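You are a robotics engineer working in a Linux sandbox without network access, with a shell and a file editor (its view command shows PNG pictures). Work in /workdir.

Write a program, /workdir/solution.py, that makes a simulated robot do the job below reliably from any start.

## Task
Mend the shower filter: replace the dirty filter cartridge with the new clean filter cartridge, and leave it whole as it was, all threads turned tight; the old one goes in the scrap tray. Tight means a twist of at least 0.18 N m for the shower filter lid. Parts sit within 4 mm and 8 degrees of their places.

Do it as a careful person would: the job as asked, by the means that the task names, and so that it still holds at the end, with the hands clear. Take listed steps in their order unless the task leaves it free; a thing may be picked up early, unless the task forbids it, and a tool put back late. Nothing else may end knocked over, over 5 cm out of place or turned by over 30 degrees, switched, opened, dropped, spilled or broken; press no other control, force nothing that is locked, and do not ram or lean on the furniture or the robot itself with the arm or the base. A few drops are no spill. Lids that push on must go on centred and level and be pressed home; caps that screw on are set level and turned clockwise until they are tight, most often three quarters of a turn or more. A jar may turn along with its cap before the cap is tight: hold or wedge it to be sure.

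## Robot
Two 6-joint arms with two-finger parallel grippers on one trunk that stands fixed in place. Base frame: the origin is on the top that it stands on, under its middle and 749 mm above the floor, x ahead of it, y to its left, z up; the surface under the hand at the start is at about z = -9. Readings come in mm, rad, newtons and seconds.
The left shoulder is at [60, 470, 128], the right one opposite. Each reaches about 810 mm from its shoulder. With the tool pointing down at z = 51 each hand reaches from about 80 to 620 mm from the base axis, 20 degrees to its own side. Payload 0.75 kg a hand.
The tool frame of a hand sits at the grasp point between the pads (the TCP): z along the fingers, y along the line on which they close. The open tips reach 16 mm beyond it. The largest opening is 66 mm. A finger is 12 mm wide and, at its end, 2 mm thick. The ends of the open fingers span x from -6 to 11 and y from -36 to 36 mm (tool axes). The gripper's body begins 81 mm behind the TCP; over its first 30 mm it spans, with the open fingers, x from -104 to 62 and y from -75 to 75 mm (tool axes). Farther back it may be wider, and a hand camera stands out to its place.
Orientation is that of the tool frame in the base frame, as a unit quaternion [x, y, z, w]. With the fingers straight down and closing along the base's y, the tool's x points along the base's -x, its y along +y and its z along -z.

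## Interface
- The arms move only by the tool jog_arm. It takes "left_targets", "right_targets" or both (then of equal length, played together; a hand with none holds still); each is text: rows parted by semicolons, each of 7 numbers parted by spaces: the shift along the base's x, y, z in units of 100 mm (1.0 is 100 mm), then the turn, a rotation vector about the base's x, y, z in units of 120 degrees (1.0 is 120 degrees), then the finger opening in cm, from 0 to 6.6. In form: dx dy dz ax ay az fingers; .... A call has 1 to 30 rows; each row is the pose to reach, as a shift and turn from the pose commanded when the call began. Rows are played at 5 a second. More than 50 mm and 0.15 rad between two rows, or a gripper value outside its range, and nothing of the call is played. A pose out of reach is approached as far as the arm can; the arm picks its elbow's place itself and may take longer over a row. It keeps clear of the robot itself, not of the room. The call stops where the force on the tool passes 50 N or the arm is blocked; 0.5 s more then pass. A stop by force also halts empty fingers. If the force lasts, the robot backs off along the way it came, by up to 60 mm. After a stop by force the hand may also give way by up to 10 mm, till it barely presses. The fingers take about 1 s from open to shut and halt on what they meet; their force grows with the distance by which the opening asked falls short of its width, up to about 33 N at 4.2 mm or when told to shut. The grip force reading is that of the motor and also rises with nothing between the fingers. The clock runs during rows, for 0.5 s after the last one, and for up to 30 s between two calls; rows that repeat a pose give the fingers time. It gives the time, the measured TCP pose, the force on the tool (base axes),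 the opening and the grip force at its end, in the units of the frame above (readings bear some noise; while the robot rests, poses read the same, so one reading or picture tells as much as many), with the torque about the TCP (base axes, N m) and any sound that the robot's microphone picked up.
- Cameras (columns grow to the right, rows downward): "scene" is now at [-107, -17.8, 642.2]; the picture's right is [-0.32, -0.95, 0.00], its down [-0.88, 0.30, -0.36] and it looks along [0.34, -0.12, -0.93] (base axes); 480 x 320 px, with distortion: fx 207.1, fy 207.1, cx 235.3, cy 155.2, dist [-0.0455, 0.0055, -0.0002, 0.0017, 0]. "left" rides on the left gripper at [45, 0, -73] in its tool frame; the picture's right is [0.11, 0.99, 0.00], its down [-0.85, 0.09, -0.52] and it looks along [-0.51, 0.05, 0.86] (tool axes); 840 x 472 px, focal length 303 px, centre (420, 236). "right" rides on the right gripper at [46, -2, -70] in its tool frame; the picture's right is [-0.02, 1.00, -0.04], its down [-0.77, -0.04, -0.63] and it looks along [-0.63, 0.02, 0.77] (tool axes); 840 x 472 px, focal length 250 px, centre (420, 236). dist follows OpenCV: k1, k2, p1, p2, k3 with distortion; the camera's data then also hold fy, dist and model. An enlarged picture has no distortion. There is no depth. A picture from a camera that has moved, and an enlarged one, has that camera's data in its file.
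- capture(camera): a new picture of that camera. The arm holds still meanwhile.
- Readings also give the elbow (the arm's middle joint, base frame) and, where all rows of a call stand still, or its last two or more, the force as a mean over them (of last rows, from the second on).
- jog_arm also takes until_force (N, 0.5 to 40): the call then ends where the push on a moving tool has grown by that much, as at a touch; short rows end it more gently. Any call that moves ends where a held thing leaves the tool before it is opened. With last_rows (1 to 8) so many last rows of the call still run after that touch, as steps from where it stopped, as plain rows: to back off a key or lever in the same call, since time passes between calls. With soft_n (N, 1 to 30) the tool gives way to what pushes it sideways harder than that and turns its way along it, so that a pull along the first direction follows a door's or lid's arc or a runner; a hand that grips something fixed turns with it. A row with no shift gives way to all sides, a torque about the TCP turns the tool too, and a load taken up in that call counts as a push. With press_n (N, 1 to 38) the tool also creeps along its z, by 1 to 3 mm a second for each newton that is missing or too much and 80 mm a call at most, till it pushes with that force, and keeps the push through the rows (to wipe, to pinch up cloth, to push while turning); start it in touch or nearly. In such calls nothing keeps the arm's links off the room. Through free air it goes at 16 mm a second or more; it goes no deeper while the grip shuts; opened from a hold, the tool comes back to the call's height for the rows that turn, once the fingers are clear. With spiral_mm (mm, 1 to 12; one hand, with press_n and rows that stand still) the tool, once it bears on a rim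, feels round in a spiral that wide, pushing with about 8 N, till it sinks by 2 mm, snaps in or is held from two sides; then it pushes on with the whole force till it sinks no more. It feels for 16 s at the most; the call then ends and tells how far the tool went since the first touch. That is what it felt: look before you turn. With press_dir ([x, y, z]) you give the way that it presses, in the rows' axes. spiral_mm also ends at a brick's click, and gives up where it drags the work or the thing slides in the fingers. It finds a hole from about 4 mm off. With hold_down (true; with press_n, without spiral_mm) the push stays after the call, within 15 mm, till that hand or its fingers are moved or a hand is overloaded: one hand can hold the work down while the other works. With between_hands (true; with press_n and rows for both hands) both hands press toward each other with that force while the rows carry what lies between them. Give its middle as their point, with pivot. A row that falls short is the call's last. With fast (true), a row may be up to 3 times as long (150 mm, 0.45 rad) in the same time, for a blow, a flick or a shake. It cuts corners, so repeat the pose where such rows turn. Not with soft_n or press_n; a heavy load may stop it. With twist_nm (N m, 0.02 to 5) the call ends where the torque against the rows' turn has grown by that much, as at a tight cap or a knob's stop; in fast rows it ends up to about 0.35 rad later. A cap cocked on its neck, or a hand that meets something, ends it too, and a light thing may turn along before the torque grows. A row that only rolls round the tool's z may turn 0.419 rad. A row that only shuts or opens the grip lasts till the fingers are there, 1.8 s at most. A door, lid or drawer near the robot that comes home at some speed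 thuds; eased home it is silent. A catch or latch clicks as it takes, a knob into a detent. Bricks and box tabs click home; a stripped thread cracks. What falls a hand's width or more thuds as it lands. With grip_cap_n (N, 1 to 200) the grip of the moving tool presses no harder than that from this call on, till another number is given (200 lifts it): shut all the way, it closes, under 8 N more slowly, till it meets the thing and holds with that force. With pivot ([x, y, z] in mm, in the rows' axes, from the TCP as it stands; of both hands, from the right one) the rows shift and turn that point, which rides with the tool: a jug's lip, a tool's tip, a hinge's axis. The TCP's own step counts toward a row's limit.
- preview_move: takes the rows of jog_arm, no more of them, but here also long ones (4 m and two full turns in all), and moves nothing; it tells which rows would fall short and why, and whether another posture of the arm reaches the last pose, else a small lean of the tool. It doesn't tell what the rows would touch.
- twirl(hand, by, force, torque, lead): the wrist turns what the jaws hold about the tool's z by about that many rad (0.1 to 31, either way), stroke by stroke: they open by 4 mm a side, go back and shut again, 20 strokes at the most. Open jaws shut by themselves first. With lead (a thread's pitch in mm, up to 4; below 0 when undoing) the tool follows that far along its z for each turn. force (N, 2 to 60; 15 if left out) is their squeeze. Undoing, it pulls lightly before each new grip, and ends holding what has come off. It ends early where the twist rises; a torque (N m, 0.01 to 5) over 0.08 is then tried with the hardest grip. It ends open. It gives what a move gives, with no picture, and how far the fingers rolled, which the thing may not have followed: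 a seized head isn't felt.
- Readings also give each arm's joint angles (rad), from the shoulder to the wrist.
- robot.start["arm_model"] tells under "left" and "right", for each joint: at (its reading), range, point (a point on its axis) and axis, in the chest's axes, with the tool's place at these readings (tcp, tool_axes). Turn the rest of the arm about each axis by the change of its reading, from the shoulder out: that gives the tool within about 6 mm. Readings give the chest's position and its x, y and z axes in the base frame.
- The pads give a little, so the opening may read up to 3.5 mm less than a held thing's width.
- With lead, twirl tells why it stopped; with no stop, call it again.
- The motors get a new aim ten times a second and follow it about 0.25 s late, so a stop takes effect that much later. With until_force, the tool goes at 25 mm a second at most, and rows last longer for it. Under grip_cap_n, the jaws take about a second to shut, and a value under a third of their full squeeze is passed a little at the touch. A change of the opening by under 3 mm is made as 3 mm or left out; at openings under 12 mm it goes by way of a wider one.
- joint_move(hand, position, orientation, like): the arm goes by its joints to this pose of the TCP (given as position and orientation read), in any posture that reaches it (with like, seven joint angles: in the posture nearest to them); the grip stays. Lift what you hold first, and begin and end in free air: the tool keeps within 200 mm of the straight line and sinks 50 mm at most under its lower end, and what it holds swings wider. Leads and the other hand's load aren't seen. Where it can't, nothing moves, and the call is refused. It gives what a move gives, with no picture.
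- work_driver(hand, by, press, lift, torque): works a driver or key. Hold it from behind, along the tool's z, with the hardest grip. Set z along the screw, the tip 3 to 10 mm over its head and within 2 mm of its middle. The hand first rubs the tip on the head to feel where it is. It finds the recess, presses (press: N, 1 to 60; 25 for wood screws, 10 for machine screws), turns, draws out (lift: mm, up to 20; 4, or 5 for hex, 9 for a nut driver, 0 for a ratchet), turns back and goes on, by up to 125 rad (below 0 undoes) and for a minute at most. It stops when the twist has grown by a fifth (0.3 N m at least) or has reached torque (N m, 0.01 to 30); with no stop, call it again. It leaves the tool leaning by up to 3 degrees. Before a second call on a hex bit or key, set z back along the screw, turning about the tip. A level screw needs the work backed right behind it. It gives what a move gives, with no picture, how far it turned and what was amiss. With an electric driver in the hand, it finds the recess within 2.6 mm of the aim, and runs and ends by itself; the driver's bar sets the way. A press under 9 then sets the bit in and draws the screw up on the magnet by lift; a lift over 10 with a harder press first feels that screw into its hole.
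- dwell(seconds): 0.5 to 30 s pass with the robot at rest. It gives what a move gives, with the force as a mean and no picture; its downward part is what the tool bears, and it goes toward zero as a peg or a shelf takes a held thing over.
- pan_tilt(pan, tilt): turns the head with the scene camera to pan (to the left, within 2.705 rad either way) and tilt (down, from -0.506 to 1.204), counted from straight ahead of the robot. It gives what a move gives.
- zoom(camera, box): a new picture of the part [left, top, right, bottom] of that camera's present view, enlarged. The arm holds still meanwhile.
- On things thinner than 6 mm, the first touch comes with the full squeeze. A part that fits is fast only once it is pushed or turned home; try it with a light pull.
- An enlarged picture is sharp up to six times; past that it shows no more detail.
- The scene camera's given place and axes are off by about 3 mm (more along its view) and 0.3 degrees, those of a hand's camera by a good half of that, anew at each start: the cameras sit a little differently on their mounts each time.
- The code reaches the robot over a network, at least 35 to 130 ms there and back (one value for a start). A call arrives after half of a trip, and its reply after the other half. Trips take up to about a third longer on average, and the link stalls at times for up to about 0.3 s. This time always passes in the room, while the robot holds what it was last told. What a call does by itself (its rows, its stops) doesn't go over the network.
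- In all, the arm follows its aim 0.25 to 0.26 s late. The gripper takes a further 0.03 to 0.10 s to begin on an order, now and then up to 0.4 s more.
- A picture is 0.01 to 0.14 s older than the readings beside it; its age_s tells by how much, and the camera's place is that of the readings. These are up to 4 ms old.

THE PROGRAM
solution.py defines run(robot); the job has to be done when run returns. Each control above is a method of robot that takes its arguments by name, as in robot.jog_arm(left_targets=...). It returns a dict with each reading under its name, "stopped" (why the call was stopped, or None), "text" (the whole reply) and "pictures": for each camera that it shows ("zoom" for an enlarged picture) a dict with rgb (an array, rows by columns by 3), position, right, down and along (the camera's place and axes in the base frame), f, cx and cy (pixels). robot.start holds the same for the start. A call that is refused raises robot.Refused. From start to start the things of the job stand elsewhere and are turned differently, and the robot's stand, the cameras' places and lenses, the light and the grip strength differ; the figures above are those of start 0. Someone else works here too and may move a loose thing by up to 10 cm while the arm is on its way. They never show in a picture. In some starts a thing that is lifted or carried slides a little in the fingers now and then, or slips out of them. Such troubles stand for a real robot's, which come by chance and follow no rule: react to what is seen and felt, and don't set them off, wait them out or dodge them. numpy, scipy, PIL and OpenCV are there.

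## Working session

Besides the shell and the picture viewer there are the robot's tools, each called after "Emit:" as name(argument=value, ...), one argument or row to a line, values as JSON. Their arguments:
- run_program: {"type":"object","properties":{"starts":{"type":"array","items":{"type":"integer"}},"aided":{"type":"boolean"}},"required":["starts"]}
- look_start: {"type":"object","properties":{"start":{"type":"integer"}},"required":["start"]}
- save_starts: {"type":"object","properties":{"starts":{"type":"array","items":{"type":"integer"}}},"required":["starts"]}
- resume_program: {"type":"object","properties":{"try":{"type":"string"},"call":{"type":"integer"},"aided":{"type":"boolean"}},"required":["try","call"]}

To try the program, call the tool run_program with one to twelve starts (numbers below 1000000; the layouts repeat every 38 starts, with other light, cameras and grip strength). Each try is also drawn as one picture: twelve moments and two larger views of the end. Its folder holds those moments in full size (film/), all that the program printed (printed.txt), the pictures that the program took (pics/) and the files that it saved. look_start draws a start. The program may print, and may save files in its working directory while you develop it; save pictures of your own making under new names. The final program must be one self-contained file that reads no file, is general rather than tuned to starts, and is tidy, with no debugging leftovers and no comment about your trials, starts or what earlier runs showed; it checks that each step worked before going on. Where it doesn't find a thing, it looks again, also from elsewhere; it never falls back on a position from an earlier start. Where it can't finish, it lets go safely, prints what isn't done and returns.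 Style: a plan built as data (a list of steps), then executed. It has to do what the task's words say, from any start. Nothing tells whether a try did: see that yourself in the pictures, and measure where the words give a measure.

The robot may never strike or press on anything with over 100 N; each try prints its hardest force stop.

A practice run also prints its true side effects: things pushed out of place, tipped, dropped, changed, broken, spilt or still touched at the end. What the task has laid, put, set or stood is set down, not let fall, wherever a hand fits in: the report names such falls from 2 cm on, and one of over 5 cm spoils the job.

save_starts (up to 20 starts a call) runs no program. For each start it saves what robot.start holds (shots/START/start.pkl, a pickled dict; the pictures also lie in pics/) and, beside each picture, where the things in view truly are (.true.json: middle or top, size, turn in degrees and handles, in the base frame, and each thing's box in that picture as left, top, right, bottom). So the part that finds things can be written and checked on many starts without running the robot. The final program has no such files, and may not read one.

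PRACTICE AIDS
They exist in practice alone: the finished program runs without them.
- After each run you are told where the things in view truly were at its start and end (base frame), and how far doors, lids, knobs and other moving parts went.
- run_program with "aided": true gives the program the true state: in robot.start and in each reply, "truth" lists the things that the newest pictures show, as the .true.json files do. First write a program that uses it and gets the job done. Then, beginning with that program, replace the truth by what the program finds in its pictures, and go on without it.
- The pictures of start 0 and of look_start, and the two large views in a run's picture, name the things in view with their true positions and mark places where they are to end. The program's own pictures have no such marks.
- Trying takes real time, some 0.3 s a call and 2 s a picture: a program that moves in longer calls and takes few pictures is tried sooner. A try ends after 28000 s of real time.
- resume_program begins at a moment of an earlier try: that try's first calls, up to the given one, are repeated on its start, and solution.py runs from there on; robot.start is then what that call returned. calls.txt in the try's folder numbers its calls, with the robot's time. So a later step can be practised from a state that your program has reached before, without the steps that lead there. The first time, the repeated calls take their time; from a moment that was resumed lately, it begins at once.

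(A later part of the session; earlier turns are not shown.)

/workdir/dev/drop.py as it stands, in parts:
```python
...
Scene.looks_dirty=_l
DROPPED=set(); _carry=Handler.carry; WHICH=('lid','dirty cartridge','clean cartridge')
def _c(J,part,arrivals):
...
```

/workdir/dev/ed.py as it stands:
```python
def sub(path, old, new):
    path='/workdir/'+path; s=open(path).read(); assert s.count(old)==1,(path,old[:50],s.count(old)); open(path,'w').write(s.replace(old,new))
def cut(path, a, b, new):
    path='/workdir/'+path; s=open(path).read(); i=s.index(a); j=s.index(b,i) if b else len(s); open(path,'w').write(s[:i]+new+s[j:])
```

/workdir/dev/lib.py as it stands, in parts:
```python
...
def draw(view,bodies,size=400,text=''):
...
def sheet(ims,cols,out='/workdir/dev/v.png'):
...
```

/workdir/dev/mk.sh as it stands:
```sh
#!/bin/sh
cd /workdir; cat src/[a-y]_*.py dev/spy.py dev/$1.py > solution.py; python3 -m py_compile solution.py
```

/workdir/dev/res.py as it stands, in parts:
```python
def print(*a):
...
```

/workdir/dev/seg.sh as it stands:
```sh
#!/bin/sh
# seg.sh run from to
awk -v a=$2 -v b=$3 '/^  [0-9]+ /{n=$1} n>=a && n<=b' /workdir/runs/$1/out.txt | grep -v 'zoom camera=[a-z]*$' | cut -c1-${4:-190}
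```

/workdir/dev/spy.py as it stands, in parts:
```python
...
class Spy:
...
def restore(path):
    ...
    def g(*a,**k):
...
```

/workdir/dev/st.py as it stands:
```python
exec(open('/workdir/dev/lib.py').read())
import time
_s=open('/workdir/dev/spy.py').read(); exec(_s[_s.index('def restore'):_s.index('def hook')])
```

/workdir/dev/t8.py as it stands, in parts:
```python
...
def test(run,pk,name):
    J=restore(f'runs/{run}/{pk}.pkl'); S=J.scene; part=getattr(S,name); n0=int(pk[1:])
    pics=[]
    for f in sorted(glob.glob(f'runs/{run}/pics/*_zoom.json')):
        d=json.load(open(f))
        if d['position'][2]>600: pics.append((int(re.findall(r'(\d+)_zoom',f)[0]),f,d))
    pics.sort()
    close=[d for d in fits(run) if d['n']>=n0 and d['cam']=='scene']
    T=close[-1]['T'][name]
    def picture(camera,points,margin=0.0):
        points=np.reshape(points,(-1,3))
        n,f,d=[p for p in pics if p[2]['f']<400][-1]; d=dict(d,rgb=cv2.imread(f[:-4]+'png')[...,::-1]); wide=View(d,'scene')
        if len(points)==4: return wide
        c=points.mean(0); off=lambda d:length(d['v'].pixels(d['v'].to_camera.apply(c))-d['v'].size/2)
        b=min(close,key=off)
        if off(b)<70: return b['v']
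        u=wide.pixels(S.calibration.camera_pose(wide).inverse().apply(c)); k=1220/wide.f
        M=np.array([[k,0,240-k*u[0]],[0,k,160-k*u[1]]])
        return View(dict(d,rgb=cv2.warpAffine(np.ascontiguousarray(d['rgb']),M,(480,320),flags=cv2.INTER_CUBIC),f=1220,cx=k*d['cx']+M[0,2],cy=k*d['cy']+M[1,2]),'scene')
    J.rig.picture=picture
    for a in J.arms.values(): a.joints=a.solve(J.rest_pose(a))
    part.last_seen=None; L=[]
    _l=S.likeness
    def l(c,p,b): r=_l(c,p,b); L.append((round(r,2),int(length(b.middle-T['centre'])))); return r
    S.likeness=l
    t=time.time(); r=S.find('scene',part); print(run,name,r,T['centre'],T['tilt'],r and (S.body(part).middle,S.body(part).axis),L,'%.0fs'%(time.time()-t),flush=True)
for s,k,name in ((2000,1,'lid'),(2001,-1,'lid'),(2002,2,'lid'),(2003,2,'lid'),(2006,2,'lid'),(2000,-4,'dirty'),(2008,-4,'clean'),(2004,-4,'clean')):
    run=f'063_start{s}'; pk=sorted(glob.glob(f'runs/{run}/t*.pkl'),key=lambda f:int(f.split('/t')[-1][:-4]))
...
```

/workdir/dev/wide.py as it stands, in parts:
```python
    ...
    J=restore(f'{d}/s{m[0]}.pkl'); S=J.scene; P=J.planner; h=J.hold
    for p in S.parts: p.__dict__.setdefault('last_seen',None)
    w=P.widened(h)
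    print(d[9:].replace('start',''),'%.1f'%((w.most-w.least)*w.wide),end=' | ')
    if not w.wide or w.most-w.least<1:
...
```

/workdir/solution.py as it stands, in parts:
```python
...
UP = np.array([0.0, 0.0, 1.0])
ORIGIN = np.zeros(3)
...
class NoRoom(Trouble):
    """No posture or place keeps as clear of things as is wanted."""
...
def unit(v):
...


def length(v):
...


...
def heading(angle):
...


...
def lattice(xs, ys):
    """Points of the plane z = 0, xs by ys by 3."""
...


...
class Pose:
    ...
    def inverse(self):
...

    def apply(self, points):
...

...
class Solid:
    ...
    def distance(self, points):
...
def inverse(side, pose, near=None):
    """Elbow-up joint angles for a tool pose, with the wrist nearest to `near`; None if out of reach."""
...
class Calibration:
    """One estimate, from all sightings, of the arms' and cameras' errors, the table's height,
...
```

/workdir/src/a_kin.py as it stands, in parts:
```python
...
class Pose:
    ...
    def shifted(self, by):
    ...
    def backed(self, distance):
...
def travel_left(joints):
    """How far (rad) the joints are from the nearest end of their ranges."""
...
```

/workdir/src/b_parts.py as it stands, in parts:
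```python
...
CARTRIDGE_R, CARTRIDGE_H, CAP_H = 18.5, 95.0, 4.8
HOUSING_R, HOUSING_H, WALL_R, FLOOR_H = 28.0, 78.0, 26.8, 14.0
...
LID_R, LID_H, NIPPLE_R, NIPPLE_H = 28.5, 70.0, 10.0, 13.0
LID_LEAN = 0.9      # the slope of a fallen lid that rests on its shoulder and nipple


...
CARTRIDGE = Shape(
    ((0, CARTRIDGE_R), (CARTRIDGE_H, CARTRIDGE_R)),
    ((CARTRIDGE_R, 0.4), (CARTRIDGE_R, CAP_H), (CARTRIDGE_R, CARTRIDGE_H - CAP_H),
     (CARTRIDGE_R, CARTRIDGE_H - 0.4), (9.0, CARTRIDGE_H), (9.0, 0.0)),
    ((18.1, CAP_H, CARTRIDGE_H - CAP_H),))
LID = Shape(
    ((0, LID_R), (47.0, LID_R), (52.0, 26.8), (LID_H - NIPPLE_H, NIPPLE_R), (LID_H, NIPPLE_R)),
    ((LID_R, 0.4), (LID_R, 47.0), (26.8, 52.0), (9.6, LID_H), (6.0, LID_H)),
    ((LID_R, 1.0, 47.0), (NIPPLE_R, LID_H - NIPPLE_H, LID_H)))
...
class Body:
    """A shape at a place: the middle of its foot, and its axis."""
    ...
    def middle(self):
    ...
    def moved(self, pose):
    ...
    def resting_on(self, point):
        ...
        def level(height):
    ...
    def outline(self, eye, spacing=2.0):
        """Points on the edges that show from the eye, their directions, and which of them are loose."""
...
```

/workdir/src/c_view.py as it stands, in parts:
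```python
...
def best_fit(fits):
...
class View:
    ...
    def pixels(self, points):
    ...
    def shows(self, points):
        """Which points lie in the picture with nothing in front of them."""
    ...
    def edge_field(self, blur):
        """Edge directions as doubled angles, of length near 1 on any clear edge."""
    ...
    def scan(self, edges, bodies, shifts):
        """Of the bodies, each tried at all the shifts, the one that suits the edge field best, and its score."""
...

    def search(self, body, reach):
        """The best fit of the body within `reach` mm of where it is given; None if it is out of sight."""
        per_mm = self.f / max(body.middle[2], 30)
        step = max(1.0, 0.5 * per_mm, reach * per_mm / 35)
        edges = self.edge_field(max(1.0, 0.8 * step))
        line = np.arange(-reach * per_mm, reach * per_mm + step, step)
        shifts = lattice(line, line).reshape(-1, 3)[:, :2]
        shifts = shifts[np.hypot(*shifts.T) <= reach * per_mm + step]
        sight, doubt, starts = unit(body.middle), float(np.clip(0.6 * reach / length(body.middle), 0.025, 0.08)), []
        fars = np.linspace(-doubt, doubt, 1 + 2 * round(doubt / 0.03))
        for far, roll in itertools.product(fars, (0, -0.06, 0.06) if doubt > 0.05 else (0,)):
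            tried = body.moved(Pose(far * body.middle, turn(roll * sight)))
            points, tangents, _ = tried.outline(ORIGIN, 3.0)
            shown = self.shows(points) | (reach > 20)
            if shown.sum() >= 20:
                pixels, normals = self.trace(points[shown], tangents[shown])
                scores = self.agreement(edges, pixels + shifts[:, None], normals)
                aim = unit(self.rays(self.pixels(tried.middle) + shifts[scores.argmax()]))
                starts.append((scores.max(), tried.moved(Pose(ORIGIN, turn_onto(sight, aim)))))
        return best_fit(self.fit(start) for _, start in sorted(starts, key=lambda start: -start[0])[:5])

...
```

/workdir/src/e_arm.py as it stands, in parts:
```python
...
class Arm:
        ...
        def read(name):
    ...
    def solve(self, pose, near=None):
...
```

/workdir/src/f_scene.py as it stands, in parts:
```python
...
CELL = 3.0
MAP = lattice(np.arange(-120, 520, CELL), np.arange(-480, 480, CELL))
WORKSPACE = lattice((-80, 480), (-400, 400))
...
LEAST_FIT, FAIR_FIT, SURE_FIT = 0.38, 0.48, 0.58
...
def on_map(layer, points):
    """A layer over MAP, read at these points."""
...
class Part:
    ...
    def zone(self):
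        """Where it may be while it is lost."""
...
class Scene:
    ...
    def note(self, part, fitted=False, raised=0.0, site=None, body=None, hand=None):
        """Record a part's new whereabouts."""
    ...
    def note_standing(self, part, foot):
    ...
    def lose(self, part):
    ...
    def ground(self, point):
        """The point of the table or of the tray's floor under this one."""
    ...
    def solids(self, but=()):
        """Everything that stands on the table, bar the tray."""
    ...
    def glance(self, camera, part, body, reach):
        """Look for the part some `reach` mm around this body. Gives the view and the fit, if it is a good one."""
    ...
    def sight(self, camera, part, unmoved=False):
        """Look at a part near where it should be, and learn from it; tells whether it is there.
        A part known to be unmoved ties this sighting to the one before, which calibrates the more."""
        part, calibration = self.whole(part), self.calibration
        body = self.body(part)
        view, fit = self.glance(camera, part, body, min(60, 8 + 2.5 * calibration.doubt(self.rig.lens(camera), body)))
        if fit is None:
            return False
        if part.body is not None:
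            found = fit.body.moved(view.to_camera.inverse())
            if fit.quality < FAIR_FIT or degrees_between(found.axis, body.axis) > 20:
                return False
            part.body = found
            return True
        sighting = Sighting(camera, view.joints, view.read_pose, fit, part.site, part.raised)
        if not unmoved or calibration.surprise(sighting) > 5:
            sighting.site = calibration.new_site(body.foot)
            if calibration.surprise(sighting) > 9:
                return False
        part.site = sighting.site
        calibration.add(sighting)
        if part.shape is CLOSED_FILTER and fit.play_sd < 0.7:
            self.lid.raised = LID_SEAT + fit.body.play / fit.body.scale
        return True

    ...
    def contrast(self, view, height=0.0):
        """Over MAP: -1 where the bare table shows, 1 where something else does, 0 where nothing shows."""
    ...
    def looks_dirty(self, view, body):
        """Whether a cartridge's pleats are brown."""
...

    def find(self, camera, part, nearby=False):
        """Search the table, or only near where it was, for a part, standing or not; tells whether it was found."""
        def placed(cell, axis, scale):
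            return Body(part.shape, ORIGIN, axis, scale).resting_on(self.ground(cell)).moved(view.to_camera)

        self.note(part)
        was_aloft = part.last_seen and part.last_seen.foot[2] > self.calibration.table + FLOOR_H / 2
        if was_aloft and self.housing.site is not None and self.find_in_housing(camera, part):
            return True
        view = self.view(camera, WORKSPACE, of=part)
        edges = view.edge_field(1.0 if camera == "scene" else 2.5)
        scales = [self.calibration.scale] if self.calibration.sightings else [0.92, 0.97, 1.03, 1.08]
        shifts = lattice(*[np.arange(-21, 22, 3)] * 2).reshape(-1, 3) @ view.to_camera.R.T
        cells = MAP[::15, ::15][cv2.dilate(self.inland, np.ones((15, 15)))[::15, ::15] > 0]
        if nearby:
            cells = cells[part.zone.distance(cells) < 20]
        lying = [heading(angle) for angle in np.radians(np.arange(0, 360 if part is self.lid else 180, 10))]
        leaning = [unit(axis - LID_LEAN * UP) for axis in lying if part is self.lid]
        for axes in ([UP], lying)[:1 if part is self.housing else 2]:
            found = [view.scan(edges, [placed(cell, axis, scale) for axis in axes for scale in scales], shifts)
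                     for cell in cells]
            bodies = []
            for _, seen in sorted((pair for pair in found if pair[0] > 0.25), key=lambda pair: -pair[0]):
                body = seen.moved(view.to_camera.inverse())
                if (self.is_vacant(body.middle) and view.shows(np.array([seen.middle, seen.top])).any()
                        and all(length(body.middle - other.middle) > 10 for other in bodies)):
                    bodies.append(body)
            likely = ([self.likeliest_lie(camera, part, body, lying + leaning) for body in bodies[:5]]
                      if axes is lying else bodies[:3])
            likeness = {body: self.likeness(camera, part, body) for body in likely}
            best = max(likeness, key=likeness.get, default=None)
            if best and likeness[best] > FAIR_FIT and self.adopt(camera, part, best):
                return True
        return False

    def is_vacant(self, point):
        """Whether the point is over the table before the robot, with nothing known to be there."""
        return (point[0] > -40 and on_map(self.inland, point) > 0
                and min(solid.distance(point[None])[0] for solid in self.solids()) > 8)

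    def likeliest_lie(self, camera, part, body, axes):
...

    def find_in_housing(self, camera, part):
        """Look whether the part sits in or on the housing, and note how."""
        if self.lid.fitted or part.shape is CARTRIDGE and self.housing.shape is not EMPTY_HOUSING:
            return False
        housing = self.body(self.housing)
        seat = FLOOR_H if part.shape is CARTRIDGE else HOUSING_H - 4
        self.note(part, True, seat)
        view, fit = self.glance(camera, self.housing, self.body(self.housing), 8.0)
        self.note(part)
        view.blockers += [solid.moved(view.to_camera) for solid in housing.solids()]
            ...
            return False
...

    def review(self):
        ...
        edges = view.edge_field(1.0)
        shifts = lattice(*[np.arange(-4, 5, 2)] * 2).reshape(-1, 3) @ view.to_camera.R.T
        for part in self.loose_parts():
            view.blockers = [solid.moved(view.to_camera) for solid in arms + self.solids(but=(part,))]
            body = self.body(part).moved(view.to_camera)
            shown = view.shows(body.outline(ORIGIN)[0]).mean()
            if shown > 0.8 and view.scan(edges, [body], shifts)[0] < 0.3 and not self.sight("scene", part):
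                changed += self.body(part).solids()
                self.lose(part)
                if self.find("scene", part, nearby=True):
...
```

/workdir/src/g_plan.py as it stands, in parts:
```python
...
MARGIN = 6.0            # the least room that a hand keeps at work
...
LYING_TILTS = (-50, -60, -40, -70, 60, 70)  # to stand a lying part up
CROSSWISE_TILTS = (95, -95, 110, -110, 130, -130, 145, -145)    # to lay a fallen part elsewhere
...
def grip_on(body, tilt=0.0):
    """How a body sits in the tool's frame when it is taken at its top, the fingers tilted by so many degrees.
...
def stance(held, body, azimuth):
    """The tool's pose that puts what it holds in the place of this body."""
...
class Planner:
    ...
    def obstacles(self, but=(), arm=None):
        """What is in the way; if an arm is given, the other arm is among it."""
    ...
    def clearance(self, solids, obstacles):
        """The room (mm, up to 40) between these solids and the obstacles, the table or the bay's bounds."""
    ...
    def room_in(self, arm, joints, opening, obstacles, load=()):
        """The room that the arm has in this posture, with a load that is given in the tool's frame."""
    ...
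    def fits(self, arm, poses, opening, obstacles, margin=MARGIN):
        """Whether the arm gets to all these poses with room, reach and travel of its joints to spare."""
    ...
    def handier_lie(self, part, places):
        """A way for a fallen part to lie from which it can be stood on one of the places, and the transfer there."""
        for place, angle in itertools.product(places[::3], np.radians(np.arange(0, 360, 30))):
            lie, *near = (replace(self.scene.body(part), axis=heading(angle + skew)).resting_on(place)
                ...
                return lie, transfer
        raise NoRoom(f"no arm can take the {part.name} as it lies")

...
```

```bash
cd /workdir && python3 - <<'E'
exec(open('dev/ed.py').read())
sub('dev/t8.py',"""    close=[d for d in fits(run) if d['n']>=n0 and d['cam']=='scene']
    T=close[-1]['T'][name]
""","""    close={}
    for d in fits(run):
        if d['n']>=n0 and d['cam']=='scene': close[tuple(np.round(d['v'].centre/25))]=d; T=d['T'][name]
    close=list(close.values())
""")
sub('dev/t8.py',"    part.last_seen=None;","""    for p in S.parts:
        if p.hand: S.note(p)
    part.last_seen=None;""")
sub('dev/t8.py',"(2000,1,'lid')","(2000,-4,'lid')")
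E
python3 dev/t8.py
```

```text
063_start2000 lid True [244.0, -15.0, 20.0] 90 (array([243. , -13.5,  19.3]), array([ 0.34, -0.94, -0.  ])) [(0.0, 15), (0.67, 1), (0.5, 301), (0.67, 1), (0.0, 108), (0.0, 291)] 29s
063_start2001 lid True [51.0, -315.0, 28.0] 90 (array([  42.  , -312.  ,   25.17]), array([ 1., -0., -0.])) [(0.0, 23), (0.0, 45), (0.68, 9), (0.45, 409), (0.0, 630), (0.0, 515), (0.0, 510)] 30s
063_start2002 lid True [201.0, -255.0, 22.0] 90 (array([ 250.5 , -180.  ,   20.84]), array([ 0.64, -0.37, -0.67])) [(0.0, 15), (0.52, 89), (0.0, 314), (0.0, 224), (0.38, 404), (0.4, 300)] 30s
063_start2003 lid False [109.0, -142.0, 23.0] 107 False [(0.0, 18), (0.47, 8), (0.0, 214), (0.0, 230), (0.0, 220), (0.0, 428)] 29s
063_start2006 lid True [82.0, 172.0, 23.0] 90 (array([ 75.  , 178.5 ,  21.38]), array([ 0.87,  0.5 , -0.  ])) [(0.0, 77), (0.41, 70), (0.41, 66), (0.75, 9), (0.45, 47), (0.0, 350)] 24s
063_start2000 dirty True [41.0, -206.0, 10.0] 90 (array([  40.5 , -205.5 ,    9.47]), array([-0.5 ,  0.87,  0.  ])) [(0.0, 30), (0.0, 51), (0.75, 0), (0.0, 176), (0.0, 285), (0.0, 254), (0.0, 447)] 17s
063_start2008 clean True [44.0, -90.0, 10.0] 90 (array([ 45.  , -88.5 ,   7.03]), array([ 1.,  0., -0.])) [(0.0, 42), (0.0, 312), (0.0, 30), (0.74, 3), (0.0, 484), (0.38, 239), (0.48, 255), (0.0, 467)] 19s
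063_start2004 clean True [160.0, 54.0, 15.0] 90 (array([159.  ,  55.5 ,  11.77]), array([ 0.17,  0.98, -0.  ])) [(0.38, 34), (0.0, 218), (0.68, 3), (0.0, 303), (0.0, 293), (0.45, 191), (0.0, 236)] 14s
```

```bash
cd /workdir && python3 - <<'E'
exec(open('dev/ed.py').read())
sub('src/b_parts.py','''LID_LEAN = 0.9      # the slope of a fallen lid that rests on its shoulder and nipple
''','''LID_SLOPES = (0.0, 0.31, 0.9)   # of a fallen lid that rests on its wall, its bevel, or its shoulder and nipple
''')
cut('src/f_scene.py','''    def find(self, camera''','''    def find_in_housing''','''    def find(self, camera, part, nearby=False):
        """Search the table, or only near where it was, for a part, standing or not; tells whether it was found."""
        def may_be_at(point):
            return self.is_vacant(point) and not (nearby and part.zone.distance(point[None])[0] > 30)

        self.note(part)
        was_aloft = part.last_seen and part.last_seen.foot[2] > self.calibration.table + FLOOR_H / 2
        if was_aloft and self.housing.site is not None and self.find_in_housing(camera, part):
            return True
        view = self.view(camera, WORKSPACE, of=part)
        standing = [body for body in self.standing_guesses(view, part.shape) if may_be_at(body.middle)]
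        self.adopt(camera, part, standing[:3], FAIR_FIT)
        if not part.known and part is not self.housing:
            fallen = [self.fallen_guess(camera, part, place) for place in self.covered_places(view) if may_be_at(place)]
            self.adopt(camera, part, [body for body in fallen if may_be_at(body.middle)], SURE_FIT)
        return part.known

    def is_vacant(self, point):
        """Whether the point is over the table before the robot, with nothing known to be there."""
        return (point[0] > -40 and on_map(self.inland, point) > 0
                and min(solid.distance(point[None])[0] for solid in self.solids()) > 8)

    def standing_guesses(self, view, shape):
        """Where on the table such a shape may stand, the likeliest first."""
        edges = view.edge_field(1.0 if view.camera == "scene" else 2.5)
        scales = [self.calibration.scale] if self.calibration.sightings else [0.92, 0.97, 1.03, 1.08]
        cells = MAP[::15, ::15][cv2.dilate(self.inland, np.ones((15, 15)))[::15, ::15] > 0]
        found = [view.scan_level(edges, [Body(shape, self.ground(cell), UP, scale) for scale in scales], 21, 3)
                 for cell in cells]
        bodies = []
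        for _, body in sorted((pair for pair in found if pair[0] > 0.25), key=lambda pair: -pair[0]):
            if (view.shows(view.to_camera.apply(np.array([body.middle, body.top]))).any()
                    and all(length(body.foot - other.foot) > 10 for other in bodies)):
                bodies.append(body)
        return bodies

    def covered_places(self, view):
        """Points spread over whatever hides the table, at about the height of a fallen part's middle."""
        covered = (np.minimum(self.contrast(view), self.contrast(view, CARTRIDGE_R)) > 0) & (self.inland > 0)
        depth, places = CELL * cv2.distanceTransform(covered.astype(np.uint8), cv2.DIST_L2, 5), []
        while depth.max() > 8 and len(places) < 20:
            places.append(MAP.reshape(-1, 3)[depth.argmax()])
            depth[np.linalg.norm(MAP - places[-1], axis=2) < 45] = 0
        return [self.ground(place) + CARTRIDGE_R * UP for place in places]

    def fallen_guess(self, camera, part, place):
        """Of the ways in which the part may lie near this place, the one that suits a close picture best."""
        def quality(body):
            fit = view.fit(body.moved(view.to_camera))
            return fit.quality if fit else 0.0

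        view, is_lid = self.view(camera, place, part.shape.height, part), part is self.lid
        edges = view.edge_field(max(1.0, 1.4 * view.f / length(view.to_camera.apply(place))))
        axes = [unit(heading(angle) - slope * UP) for angle in np.radians(np.arange(0, 360 if is_lid else 180, 10))
                for slope in (LID_SLOPES if is_lid else [0.0])]
        bodies = [Body(part.shape, place, axis, self.calibration.scale).resting_on(self.ground(place)) for axis in axes]
        found = sorted((view.scan_level(edges, [body], 36, 2) for body in bodies), key=lambda pair: -pair[0])
        return max((body for _, body in found[:15]), key=quality)

    def likeness(self, camera, part, body):
        """Take a close look at what may be the part."""
        view, fit = self.glance(camera, part, body, 8.0)
        if fit is None or part.shape is CARTRIDGE and self.looks_dirty(view, fit.body) != (part is self.dirty):
            return 0.0
        return fit.quality

    def adopt(self, camera, part, bodies, least):
        """Take the one of these bodies for the part that is most like it, if it is like it enough."""
        likeness = {body: self.likeness(camera, part, body) for body in bodies}
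        body = max((body for body in bodies if likeness[body] > least), key=likeness.get, default=None)
        if body is None or body.axis[2] < 0.5:
            self.note(part, body=body)
        else:
            self.calibration.x[Calibration.SCALE] = body.scale
            self.note_standing(part, body.foot)
            if not self.sight(camera, part):
                self.note(part)

''')
sub('src/f_scene.py','''        shifts = lattice(*[np.arange(-4, 5, 2)] * 2).reshape(-1, 3) @ view.to_camera.R.T
''','')
sub('src/f_scene.py','''            body = self.body(part).moved(view.to_camera)
            shown = view.shows(body.outline(ORIGIN)[0]).mean()
            if shown > 0.8 and view.scan(edges, [body], shifts)[0] < 0.3 and not''','''            body = self.body(part)
            shown = view.shows(body.moved(view.to_camera).outline(ORIGIN)[0]).mean()
            if shown > 0.8 and view.scan_level(edges, [body], 4, 2)[0] < 0.3 and not''')
sub('src/f_scene.py','''                changed += self.body(part).solids()
                self.lose(part)''','''                changed += body.solids()
                self.lose(part)''')
sub('src/c_view.py','''    def search(self, body, reach):''','''    def scan_level(self, edges, bodies, reach, step):
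        """The same for bodies in the base frame, each slid about on its level."""
        shifts = lattice(*[np.arange(-reach, reach + 1, step)] * 2).reshape(-1, 3) @ self.to_camera.R.T
        score, body = self.scan(edges, [body.moved(self.to_camera) for body in bodies], shifts)
        return score, body.moved(self.to_camera.inverse())

    def search(self, body, reach):''')
E
cat src/*.py > solution.py; python3 dev/lint.py; python3 dev/t8.py
```

```text
2252 lines
063_start2000 lid True [244.0, -15.0, 20.0] 90 (array([243. , -13. ,  19.3]), array([ 0.34, -0.94, -0.  ])) [(0.0, 15), (0.0, 162), (0.0, 97), (0.0, 159), (0.67, 2), (0.0, 203), (0.0, 161)] 15s
063_start2001 lid True [51.0, -315.0, 28.0] 90 (array([  41.  , -312.  ,   25.17]), array([ 1., -0., -0.])) [(0.0, 23), (0.0, 45), (0.0, 443), (0.68, 10), (0.0, 523), (0.0, 503), (0.45, 414), (0.0, 435)] 15s
063_start2002 lid True [201.0, -255.0, 22.0] 90 (array([ 201.  , -254.  ,   18.07]), array([-0.77,  0.64,  0.  ])) [(0.0, 15), (0.0, 581), (0.0, 480), (0.4, 516), (0.0, 585), (0.65, 4), (0.0, 582)] 15s
063_start2003 lid False [109.0, -142.0, 23.0] 107 False [(0.0, 18), (0.0, 364), (0.0, 425), (0.0, 449), (0.0, 361), (0.38, 341), (0.46, 8)] 17s
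063_start2006 lid True [82.0, 172.0, 23.0] 90 (array([ 76.  , 178.  ,  21.38]), array([ 0.87,  0.5 , -0.  ])) [(0.0, 77), (0.0, 355), (0.0, 351), (0.0, 360), (0.75, 8), (0.46, 46), (0.0, 273), (0.0, 291), (0.41, 70), (0.75, 9)] 22s
063_start2000 dirty True [41.0, -206.0, 10.0] 90 (array([  40.  , -205.  ,    9.47]), array([-0.5 ,  0.87,  0.  ])) [(0.0, 30), (0.0, 51), (0.0, 174), (0.0, 175), (0.0, 128), (0.75, 1), (0.0, 46), (0.0, 125), (0.74, 0)] 11s
063_start2008 clean True [44.0, -90.0, 10.0] 90 (array([ 45.  , -87.  ,   7.03]), array([ 1.,  0., -0.])) [(0.0, 42), (0.0, 312), (0.0, 30), (0.48, 255), (0.0, 316), (0.0, 223), (0.75, 4), (0.74, 6), (0.0, 312)] 11s
063_start2004 clean True [160.0, 54.0, 15.0] 90 (array([159.  ,  56.  ,  11.77]), array([ 0.17,  0.98, -0.  ])) [(0.38, 34), (0.0, 218), (0.43, 191), (0.0, 236), (0.0, 286), (0.68, 3), (0.0, 291), (0.0, 300)] 10s
```

```bash
cd /workdir && cat > dev/t9.py <<'E'
exec(open('/workdir/dev/st.py').read())
ims=[]
for d in fits('063_start2003'):
    if d['n']==388: break
v=d['v']; print(d['T']['lid'])
for slope in (0,.15,.31,.45):
    r=[]
    for a in np.radians(np.arange(190,250,10)):
        b=Body(LID,ORIGIN,unit(heading(a)-slope*UP),d['b'].scale).resting_on(np.array([109,-142,-9.]))
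        r.append(v.search(b.moved(v.to_camera),8))
    f=best_fit(r); b=f.body.moved(v.to_camera.inverse()); print(slope,[round(x.quality,2) for x in r],b.middle,b.axis)
    ims.append(draw(v,[f.body],330,'%.2f'%f.quality))
sheet(ims,4)
E
python3 dev/t9.py
```

```text
{'name': 'shower filter lid', 'centre': [109.0, -142.0, 23.0], 'size': [53.0, 53.0, 65.0], 'yaw': -70.0, 'tilt': 107, 'foot_top_z': [-22.0, 68.0]}
0 [0.23, 0.34, 0.51, 0.36, 0.2, 0.17] [ 105.76 -143.01   21.54] [-0.83 -0.52 -0.18]
0.15 [0.27, 0.36, 0.72, 0.41, 0.23, 0.18] [ 107.4  -143.73   17.71] [-0.8  -0.54 -0.26]
0.31 [0.27, 0.28, 0.6, 0.7, 0.33, 0.25] [ 107.72 -143.79   17.17] [-0.8  -0.54 -0.27]
0.45 [0.25, 0.27, 0.48, 0.69, 0.37, 0.3] [ 107.5  -143.02   19.32] [-0.79 -0.54 -0.29]
```

View /workdir/dev/v.png

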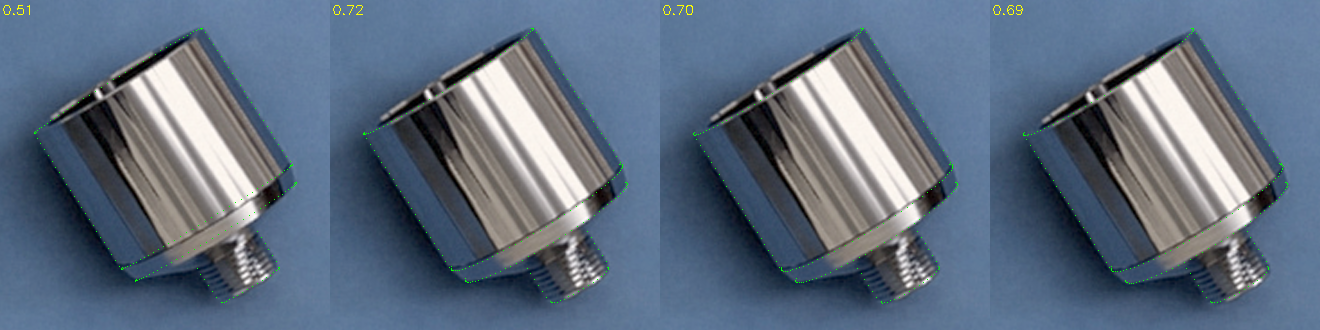

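```bash
cd /workdir && cat > dev/t10.py <<'E'
exec(open('/workdir/dev/st.py').read())
import os
cases=[]
for run in [os.path.basename(r) for r in sorted(glob.glob('runs/06[23]_*'))]:
    got={}
    for d in fits(run):
        T=d['T'].get('lid'); v=d['v']
        if d['name']=='LID' and T and T['tilt']>80 and T['centre'][2]<33 and not isinstance(d['reach'],tuple):
            c=v.to_camera.apply(np.array(T['centre']))
            if c[2]>250 and length(v.pixels(c)-v.size/2)<50 and v.shows(c[None]).all(): got.setdefault(d['cam'],[]); got[d['cam']]=got[d['cam']][:1]+[(run,d)]
    cases+=[x for k,g in got.items() for x in (g if k=='scene' else g[:1])]
print(len(cases))
def one(i):
    run,d=cases[i]; v=d['v']; T=d['T']['lid']; sc=d['b'].scale; table=d['b'].moved(v.to_camera.inverse()).lowest
    place=np.array([*T['centre'][:2],table])+[5,-7,0]; o=f"{run} {d['cam']:5} t{T['tilt']:3}"
    for blur,step,da,top,how in ((1.4,2,10,15,'fit'),(1.4,2,10,8,'search'),(.8,1.5,6,15,'fit'),(.8,1.5,6,6,'search'),(1,2,6,15,'fit')):
        t=time.time(); edges=v.edge_field(max(1,blur*v.f/length(v.to_camera.apply(place))))
        bodies=[Body(LID,place,unit(heading(a)-s*UP),sc).resting_on(place) for a in np.radians(np.arange(0,360,da)) for s in LID_SLOPES]
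        found=sorted((v.scan_level(edges,[b],33,step) for b in bodies),key=lambda p:-p[0])[:top]
        q=[getattr(v.fit(b.moved(v.to_camera)) if how=='fit' else v.search(b.moved(v.to_camera),8),'quality',0) for _,b in found]
        o+=' | %.2f r%2d %.0fs'%(max(q),np.argmax(q),time.time()-t)
    return o
for i in range(len(cases)): print(one(i),flush=True)
E
timeout 570 python3 dev/t10.py
```

```text
14
062_start2022 scene t133 | 0.78 r 0 2s | 0.81 r 0 2s | 0.79 r 1 3s | 0.79 r 0 4s | 0.80 r 4 2s
062_start2022 scene t133 | 0.83 r 1 1s | 0.84 r 1 2s | 0.82 r 1 4s | 0.82 r 0 4s | 0.83 r 0 2s
063_start2000 scene t 90 | 0.57 r12 2s | 0.44 r 0 2s | 0.59 r 3 3s | 0.65 r 3 4s | 0.43 r 0 2s
063_start2000 scene t 90 | 0.65 r 7 1s | 0.65 r 7 2s | 0.67 r 0 3s | 0.67 r 0 4s | 0.53 r14 2s
063_start2001 scene t 90 | 0.65 r 0 1s | 0.66 r 0 2s | 0.66 r 0 3s | 0.66 r 0 4s | 0.65 r 0 2s
063_start2001 scene t 90 | 0.64 r 0 1s | 0.65 r 0 2s | 0.64 r 0 3s | 0.64 r 0 4s | 0.64 r 0 2s
063_start2002 scene t 90 | 0.69 r 0 2s | 0.69 r 0 2s | 0.69 r 0 3s | 0.69 r 0 4s | 0.69 r 0 2s
063_start2002 scene t 90 | 0.64 r 0 1s | 0.65 r 0 2s | 0.65 r 1 3s | 0.65 r 1 4s | 0.64 r 0 2s
063_start2003 scene t107 | 0.46 r 6 2s | 0.47 r 1 2s | 0.70 r 0 3s | 0.71 r 0 4s | 0.71 r 8 2s
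063_start2003 scene t107 | 0.52 r13 2s | 0.46 r 6 2s | 0.74 r 2 3s | 0.74 r 2 4s | 0.74 r10 2s
063_start2006 scene t 90 | 0.58 r 0 1s | 0.58 r 0 2s | 0.58 r 0 3s | 0.58 r 0 4s | 0.58 r 0 2s
063_start2006 scene t 90 | 0.73 r 0 2s | 0.73 r 0 2s | 0.74 r 2 3s | 0.74 r 2 3s | 0.73 r 0 2s
063_start2007 scene t132 | 0.70 r 1 1s | 0.77 r 0 2s | 0.76 r 0 3s | 0.76 r 0 4s | 0.76 r 0 2s
063_start2007 scene t132 | 0.70 r 1 1s | 0.79 r 0 2s | 0.78 r 0 3s | 0.79 r 0 4s | 0.78 r 0 2s
```

```bash
cd /workdir && python3 - <<'E'
exec(open('dev/ed.py').read())
sub('src/f_scene.py','''            fit = view.fit(body.moved(view.to_camera))
''','''            fit = view.search(body.moved(view.to_camera), 8.0)
''')
sub('src/f_scene.py','max(1.0, 1.4 * view.f','max(1.0, 0.8 * view.f')
sub('src/f_scene.py','360 if is_lid else 180, 10))','360 if is_lid else 180, 6))')
sub('src/f_scene.py','[body], 36, 2)','[body], 33, 1.5)')
sub('src/f_scene.py','found[:15]','found[:6]')
E
cat > dev/t11.py <<'E'
exec(open('/workdir/dev/st.py').read())
for run,name in (('2000/t298','dirty'),('2004/t340','clean'),('2008/t'+sorted(glob.glob('runs/063_start2008/t*.pkl'))[-1].split('/t')[-1][:-4],'clean')):
    J=restore(f'runs/063_start{run}.pkl'); S,P=J.scene,J.planner; part=getattr(S,name); b=S.body(part); print(run,b.middle,b.axis,P.caution)
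    obs=P.obstacles((part,))
    for side,arm in J.arms.items():
      for flip in (0,1):
        c=replace(b,foot=b.top,axis=-b.axis) if flip else b
        o=''
        for tilt in (-50,60,-70,70,95,-95,110,-110,130,-130):
            for az in math.atan2(c.axis[1],c.axis[0])+np.array([0,math.pi]):
                pose=stance(grip_on(c,tilt),c,az)
                if pose.R[2,2]>0: continue
                r=[]
                for op in (57,45):
                    js=[arm.solve(p) for p in (pose,pose.backed(45),pose.shifted(22*UP))]
                    r.append('--' if any(j is None for j in js) else '%.0f'%min(P.room_in(arm,j,op,obs) for j in js)+('j' if min(travel_left(j) for j in js)<.03 else ''))
                o+=f' {tilt}:'+'/'.join(r)
        print(' ',side,flip,o)
E
python3 dev/t11.py; sh dev/seg.sh 063_start2005 205 256 170 | grep -v 'review ok' | head -60;  sh dev/seg.sh 063_start2005 140 152 170
```

```text
2000/t298 [  45.   -207.      9.47] [-0.5   0.87  0.  ] 0.42250000000000004
  left 0  -50:-39/-39 60:-38/-38 -70:--/-- 70:--/-- 95:--/-- -95:--/-- 110:--/-- -110:--/-- 130:--/-- -130:--/--
  left 1  -50:--/-- 60:--/-- -70:--/-- 70:--/-- 95:--/-- -95:--/-- 110:--/-- -110:--/-- 130:-40/-40 -130:-38/-38
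  right 0  -50:--/-- 60:-10/-10 -70:-0j/-0j 70:-0/-0 95:1/2 -95:1/2 110:-19/-19 -110:-22/-22 130:-36/-36 -130:-34/-34
  right 1  -50:-37/-37 60:-44/-44 -70:-23/-23 70:-26/-26 95:-1/-0 -95:-1/-0 110:-1j/-0j -110:-1/-0 130:--/-- -130:-26/-26
2004/t340 [162.    57.    11.77] [0. 1. 0.] 0.3
  left 0  -50:-7/-2 60:-8/-5 -70:-7/-5 70:-7/-5 95:-11/-11 -95:-11/-11 110:-16j/-16j -110:-16/-16 130:--/-- -130:--/--
  left 1  -50:--/-- 60:-20/-20 -70:-16j/-16j 70:-16/-16 95:-10/-9 -95:-10/-9 110:-7/-5 -110:-7/-5 130:-7/-2 -130:-7/-2
  right 0  -50:--/-- 60:--/-- -70:--/-- 70:--/-- 95:-11/-11 -95:--/-- 110:-16/-16 -110:-16/-16 130:-21/-20 -130:-21/-20
  right 1  -50:-21/-21 60:-20/-20 -70:-16/-16 70:-16/-16 95:--/-- -95:-10/-9 110:--/-- -110:--/-- 130:--/-- -130:--/--
2008/t338 [ 42.   -87.     6.66] [ 1. -0. -0.] 0.3
  left 0  -50:-4/0 60:-14/-14 -70:-11/-7 70:-11/-7 95:-30/-30 -95:-31/-31 110:-37/-37 -110:-41/-41 130:-49/-49 -130:-93/-93
  left 1  -50:-51/-51 60:-66/-66 -70:-40/-40 70:-39/-39 95:-25/-25 -95:-25/-25 110:-15/-11 -110:-15/-10 130:-5/-1 -130:-18/-18
  right 0  -50:-4/0 60:-14/-14 -70:-11/-7 70:-11/-7 95:-30/-30 -95:-30/-30 110:-31/-31 -110:-35/-35 130:-49/-49 -130:-93/-93
  right 1  -50:-51/-51 60:-66/-66 -70:-31/-31 70:-39/-39 95:-25/-25 -95:-25/-25 110:-15/-11 -110:-15/-10 130:-5/-1 -130:-18/-18
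#P in_housing dirty cartridge False [(16, 0.38)]
 likeness 0.00 [165.   51.    7.8] [-0.5  0.9  0. ]
 likeness 0.56 [195.   60.    7.8] [-0.2  1.   0. ]
 likeness 0.00 [159.  213.    7.8] [-0.8  0.6 -0. ]
 likeness 0.00 [177.  150.    7.8] [-0.2  1.   0. ]
 likeness 0.00 [111.  210.    7.8] [ 0.8  0.6 -0. ]
# find scene dirty cartridge True err [-4.  -3.  -2.2]
  212 jog_ R n2 d(0.0 0.0 0.0) r0 > (193.1 106.2 103.9) q-0.41 F(3 5 -2) T-0.01 w0.0
  213 jog_ R n3 d(0.0 0.0 0.0) r0 > (193.1 106.2 103.9) q-0.41 F(2 7 -2) T0.03 w40.0
  214 jog_ R n7 d(6.3 -33.3 33.8) r0 > (196.7 76.0 137.9) q-0.41 F(4 10 -3) T-0.04 w40.0
  215 join hand=right position=[306.2 -69.7 224.3]
  216 join hand=right position=[ 341.1 -236.6  276.4]
  217 join hand=right position=[ 296.5 -396.8  324. ]
##  scrap_dirty_cartridge 218 265.4
#! LAY dirty cartridge from [195.   60.    7.8] [-0.2  1.   0. ] to [150.  -48.    7.8] [0.9 0.5 0. ] tilt 95
# pick dirty cartridge right tilt 95
  219 jog_ R n3 d(0.0 0.0 0.0) r0 > (298.0 -396.3 319.6) q0.06 F(5 4 4) T-0.08 w57.1
  220 join hand=right position=[ 346.5 -291.1  295.3]
  221 join hand=right position=[304.7 -38.8 174. ]
  223 join hand=right position=[191.2  76.   73.7] | dirty 167,34,10 y180 t90
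  224 zoom camera=scene | dirty 159,26,10 y177 t90
 sight right dirty cartridge False q0.16 pl0.0~1.5 su[] err [36.  34.  -2.2]
#! While trying to put the dirty cartridge in the scrap tray: the dirty cartridge is not where it was.
#P in_housing dirty cartridge False [(16, 0.48)]
 likeness 0.00 [231.    9.   37.7] [-0. -0.  1.]
 likeness 0.00 [210.  114.   37.7] [-0. -0.  1.]
 likeness 0.00 [237.   51.    7.8] [-0.3  0.9 -0. ]
 likeness 0.00 [234.  153.    7.8] [-0.3  0.9 -0. ]
 likeness 0.58 [156.   24.    7.8] [ 0.  1. -0.]
 likeness 0.00 [219.  117.    7.8] [ 0.9  0.3 -0. ]
 likeness 0.00 [231.    6.    7.8] [ 1.  0. -0.]
# find scene dirty cartridge True err [-3.  -2.  -2.2]
  235 join hand=right position=[328.4 -86.  200. ]
  236 join hand=right position=[ 346.4 -293.1  292.7]
  237 join hand=right position=[ 297.1 -397.   323.2]
##  scrap_dirty_cartridge 238 284.6
#! LAY dirty cartridge from [156.   24.    7.8] [ 0.  1. -0.] to [132.  -48.    7.8] [0.5 0.9 0. ] tilt 95
# pick dirty cartridge right tilt 95
  239 join hand=right position=[ 339.2 -276.3  279.5]
  240 join hand=right position=[ 301.3 -101.3  191.8]
  242 join hand=right position=[152.1  40.4  71.3]
 sight right dirty cartridge True q0.73 pl0.0~1.5 su[] err [-1.8 -3.8 -1.7]
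  245 jog_ R n4 d(9.7 -0.5 -14.7) r5 > (158.5 35.2 48.1) q-0.11 F(-2 -11 1) T0.08 w57.1
  246 jog_ R n2 d(-9.0 -2.2 -2.9) r1 > (155.5 33.6 46.3) q-0.11 F(0 -4 2) T0.03 w57.1
 sight right dirty cartridge True q0.69 pl0.0~1.5 su[] err [-1.5 -3.7 -1.4]
  248 jog_ R n6 d(0.7 1.6 -31.5) r1 > (155.7 36.9 16.9) q-0.10 F(0 2 3) T-0.07 w57.1
  249 jog_ R n2 d(-0.8 4.1 4.7) r1 > (154.3 37.6 17.1) q-0.11 F(-1 -2 1) T-0.07 w57.1
  250 jog_ R n3 d(0.0 0.0 0.0) r0 > (153.2 37.8 17.3) q-0.11 F(-1 -4 0) T0.03 w36.1 | dirty 158,26,10 y177 t90
  251 jog_ R n4 d(2.5 0.8 23.1) r1 > (153.4 36.4 26.6) q-0.11 F(-1 0 -5) T0.02 w36.1 | dirty 157,24,19 y177 t89
 grip dirty cartridge q0.70 top[-44.5   0.1  10. ] ax[-57.1  -0.1] err [-1.  -2.8 -1.1]
#! While trying to put the dirty cartridge in the scrap tray: the right arm has no clear way.
  253 jog_ R n2 d(0.2 -1.2 1.9) r1 > (153.4 35.7 28.9) q-0.11 F(0 1 -4) T-0.07 w36.1 | dirty 157,24,22 y177 t89
 grip dirty cartridge q0.68 top[-44.7   0.    9.6] ax[-57.1  -0.1] err [-1.  -3.2 -1.4]
#! While trying to put the dirty cartridge in the scrap tray: there is no way to put the dirty cartridge down as it is held.
  255 jog_ R n2 d(-0.0 -0.7 1.2) r0 > (153.3 35.5 30.7) q-0.11 F(-1 1 -5) T-0.08 w36.1 | dirty 157,24,24 y177 t88
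 grip dirty cartridge q0.69 top[-44.5   0.    9.7] ax[-57.1  -0.1] err [-1.1 -3.7 -1.7]
  140 jog_ L n2 d(0.0 0.0 0.2) r44 > (123.3 115.6 140.2) q2.67 F(-0 3 -3) T-0.07 w19.0 | housi 112,109,31 y120 t1 | lid 113,107,104 y-41 t1
  141 jog_ L n4 d(1.9 0.7 14.8) r1 > (123.6 117.0 149.5) q2.67 F(-2 -1 -7) T0.10 w19.0 | lid 113,109,114 y-41 t1
# comes_off True
  142 jog_ L n8 d(0.2 2.6 39.4) r1 > (123.5 117.1 188.4) q2.67 F(-1 -1 -6) T0.08 w19.0 | lid 113,110,152 y-41 t1
 grip lid q0.62 top[ 2.  -0.2  4.6] ax[ 0.3 -0.3] err [-1.5 -2.7 -1.8]
  144 join hand=left position=[ 90.8 161.3 202.8] | housi 113,109,31 y120 t1 | lid 82,153,159 y-46 t1
  145 join hand=left position=[ 60.5 140.5 193.8] | lid 50,139,151 y-46 t1
  146 join hand=left position=[ 79.5 162.5 128.4] | lid 58,163,91 y-34 t23
#! REFUSED 147 [1.1 0.4 0.  1.9 0.6 1.7 2.7]
#! REFUSED 148 [1.1 0.4 0.  1.9 0.6 1.7 2.7]
#! REFUSED 149 [1.1 0.4 0.  1.9 0.6 1.7 2.7]
#! REFUSED 150 [1.1 0.4 0.  1.9 0.6 1.7 2.7]
#! REFUSED 151 [1.1 0.4 0.  1.9 0.6 1.7 2.7]
#! While trying to unscrew the lid and stand it aside: the left arm has no clear way.
  152 jog_ L n2 d(0.2 -2.4 4.3) r1 > (79.2 162.7 126.3) q2.80 F(-1 3 -3) T0.02 w19.0 | lid 57,164,91 y-34 t23
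```

```bash
cd /workdir && python3 - <<'E'
exec(open('dev/ed.py').read())
cut('src/g_plan.py','''        for place, angle in itertools.product(places[::3]''','''        raise NoRoom(f"no arm can take''','''        obstacles = self.obstacles(but=(part,))
        for place, angle in itertools.product(places[::3], np.radians(np.arange(0, 360, 30))):
            lie, *near = (replace(self.scene.body(part), axis=heading(angle + skew)).resting_on(place)
                          for skew in (0, -0.2, 0.2))
            has_room = self.clearance(lie.resting_on(place + 2 * MARGIN * UP).solids(), obstacles) > 2 * MARGIN
            transfer = has_room and self.transfer(part, [lie.foot], CROSSWISE_TILTS, axis=lie.axis)
            if transfer and all(self.transfer(part, places, LYING_TILTS, start) for start in (lie, *near)):
                return lie, transfer
''')
s=open('dev/drop.py').read().replace("WHICH=('lid','dirty cartridge','clean cartridge')","WHICH=('lid',)"); open('dev/droplid.py','w').write(s)
E
cat src/*.py > solution.py; python3 dev/lint.py; sh dev/mk.sh droplid
```

```text
2254 lines
```

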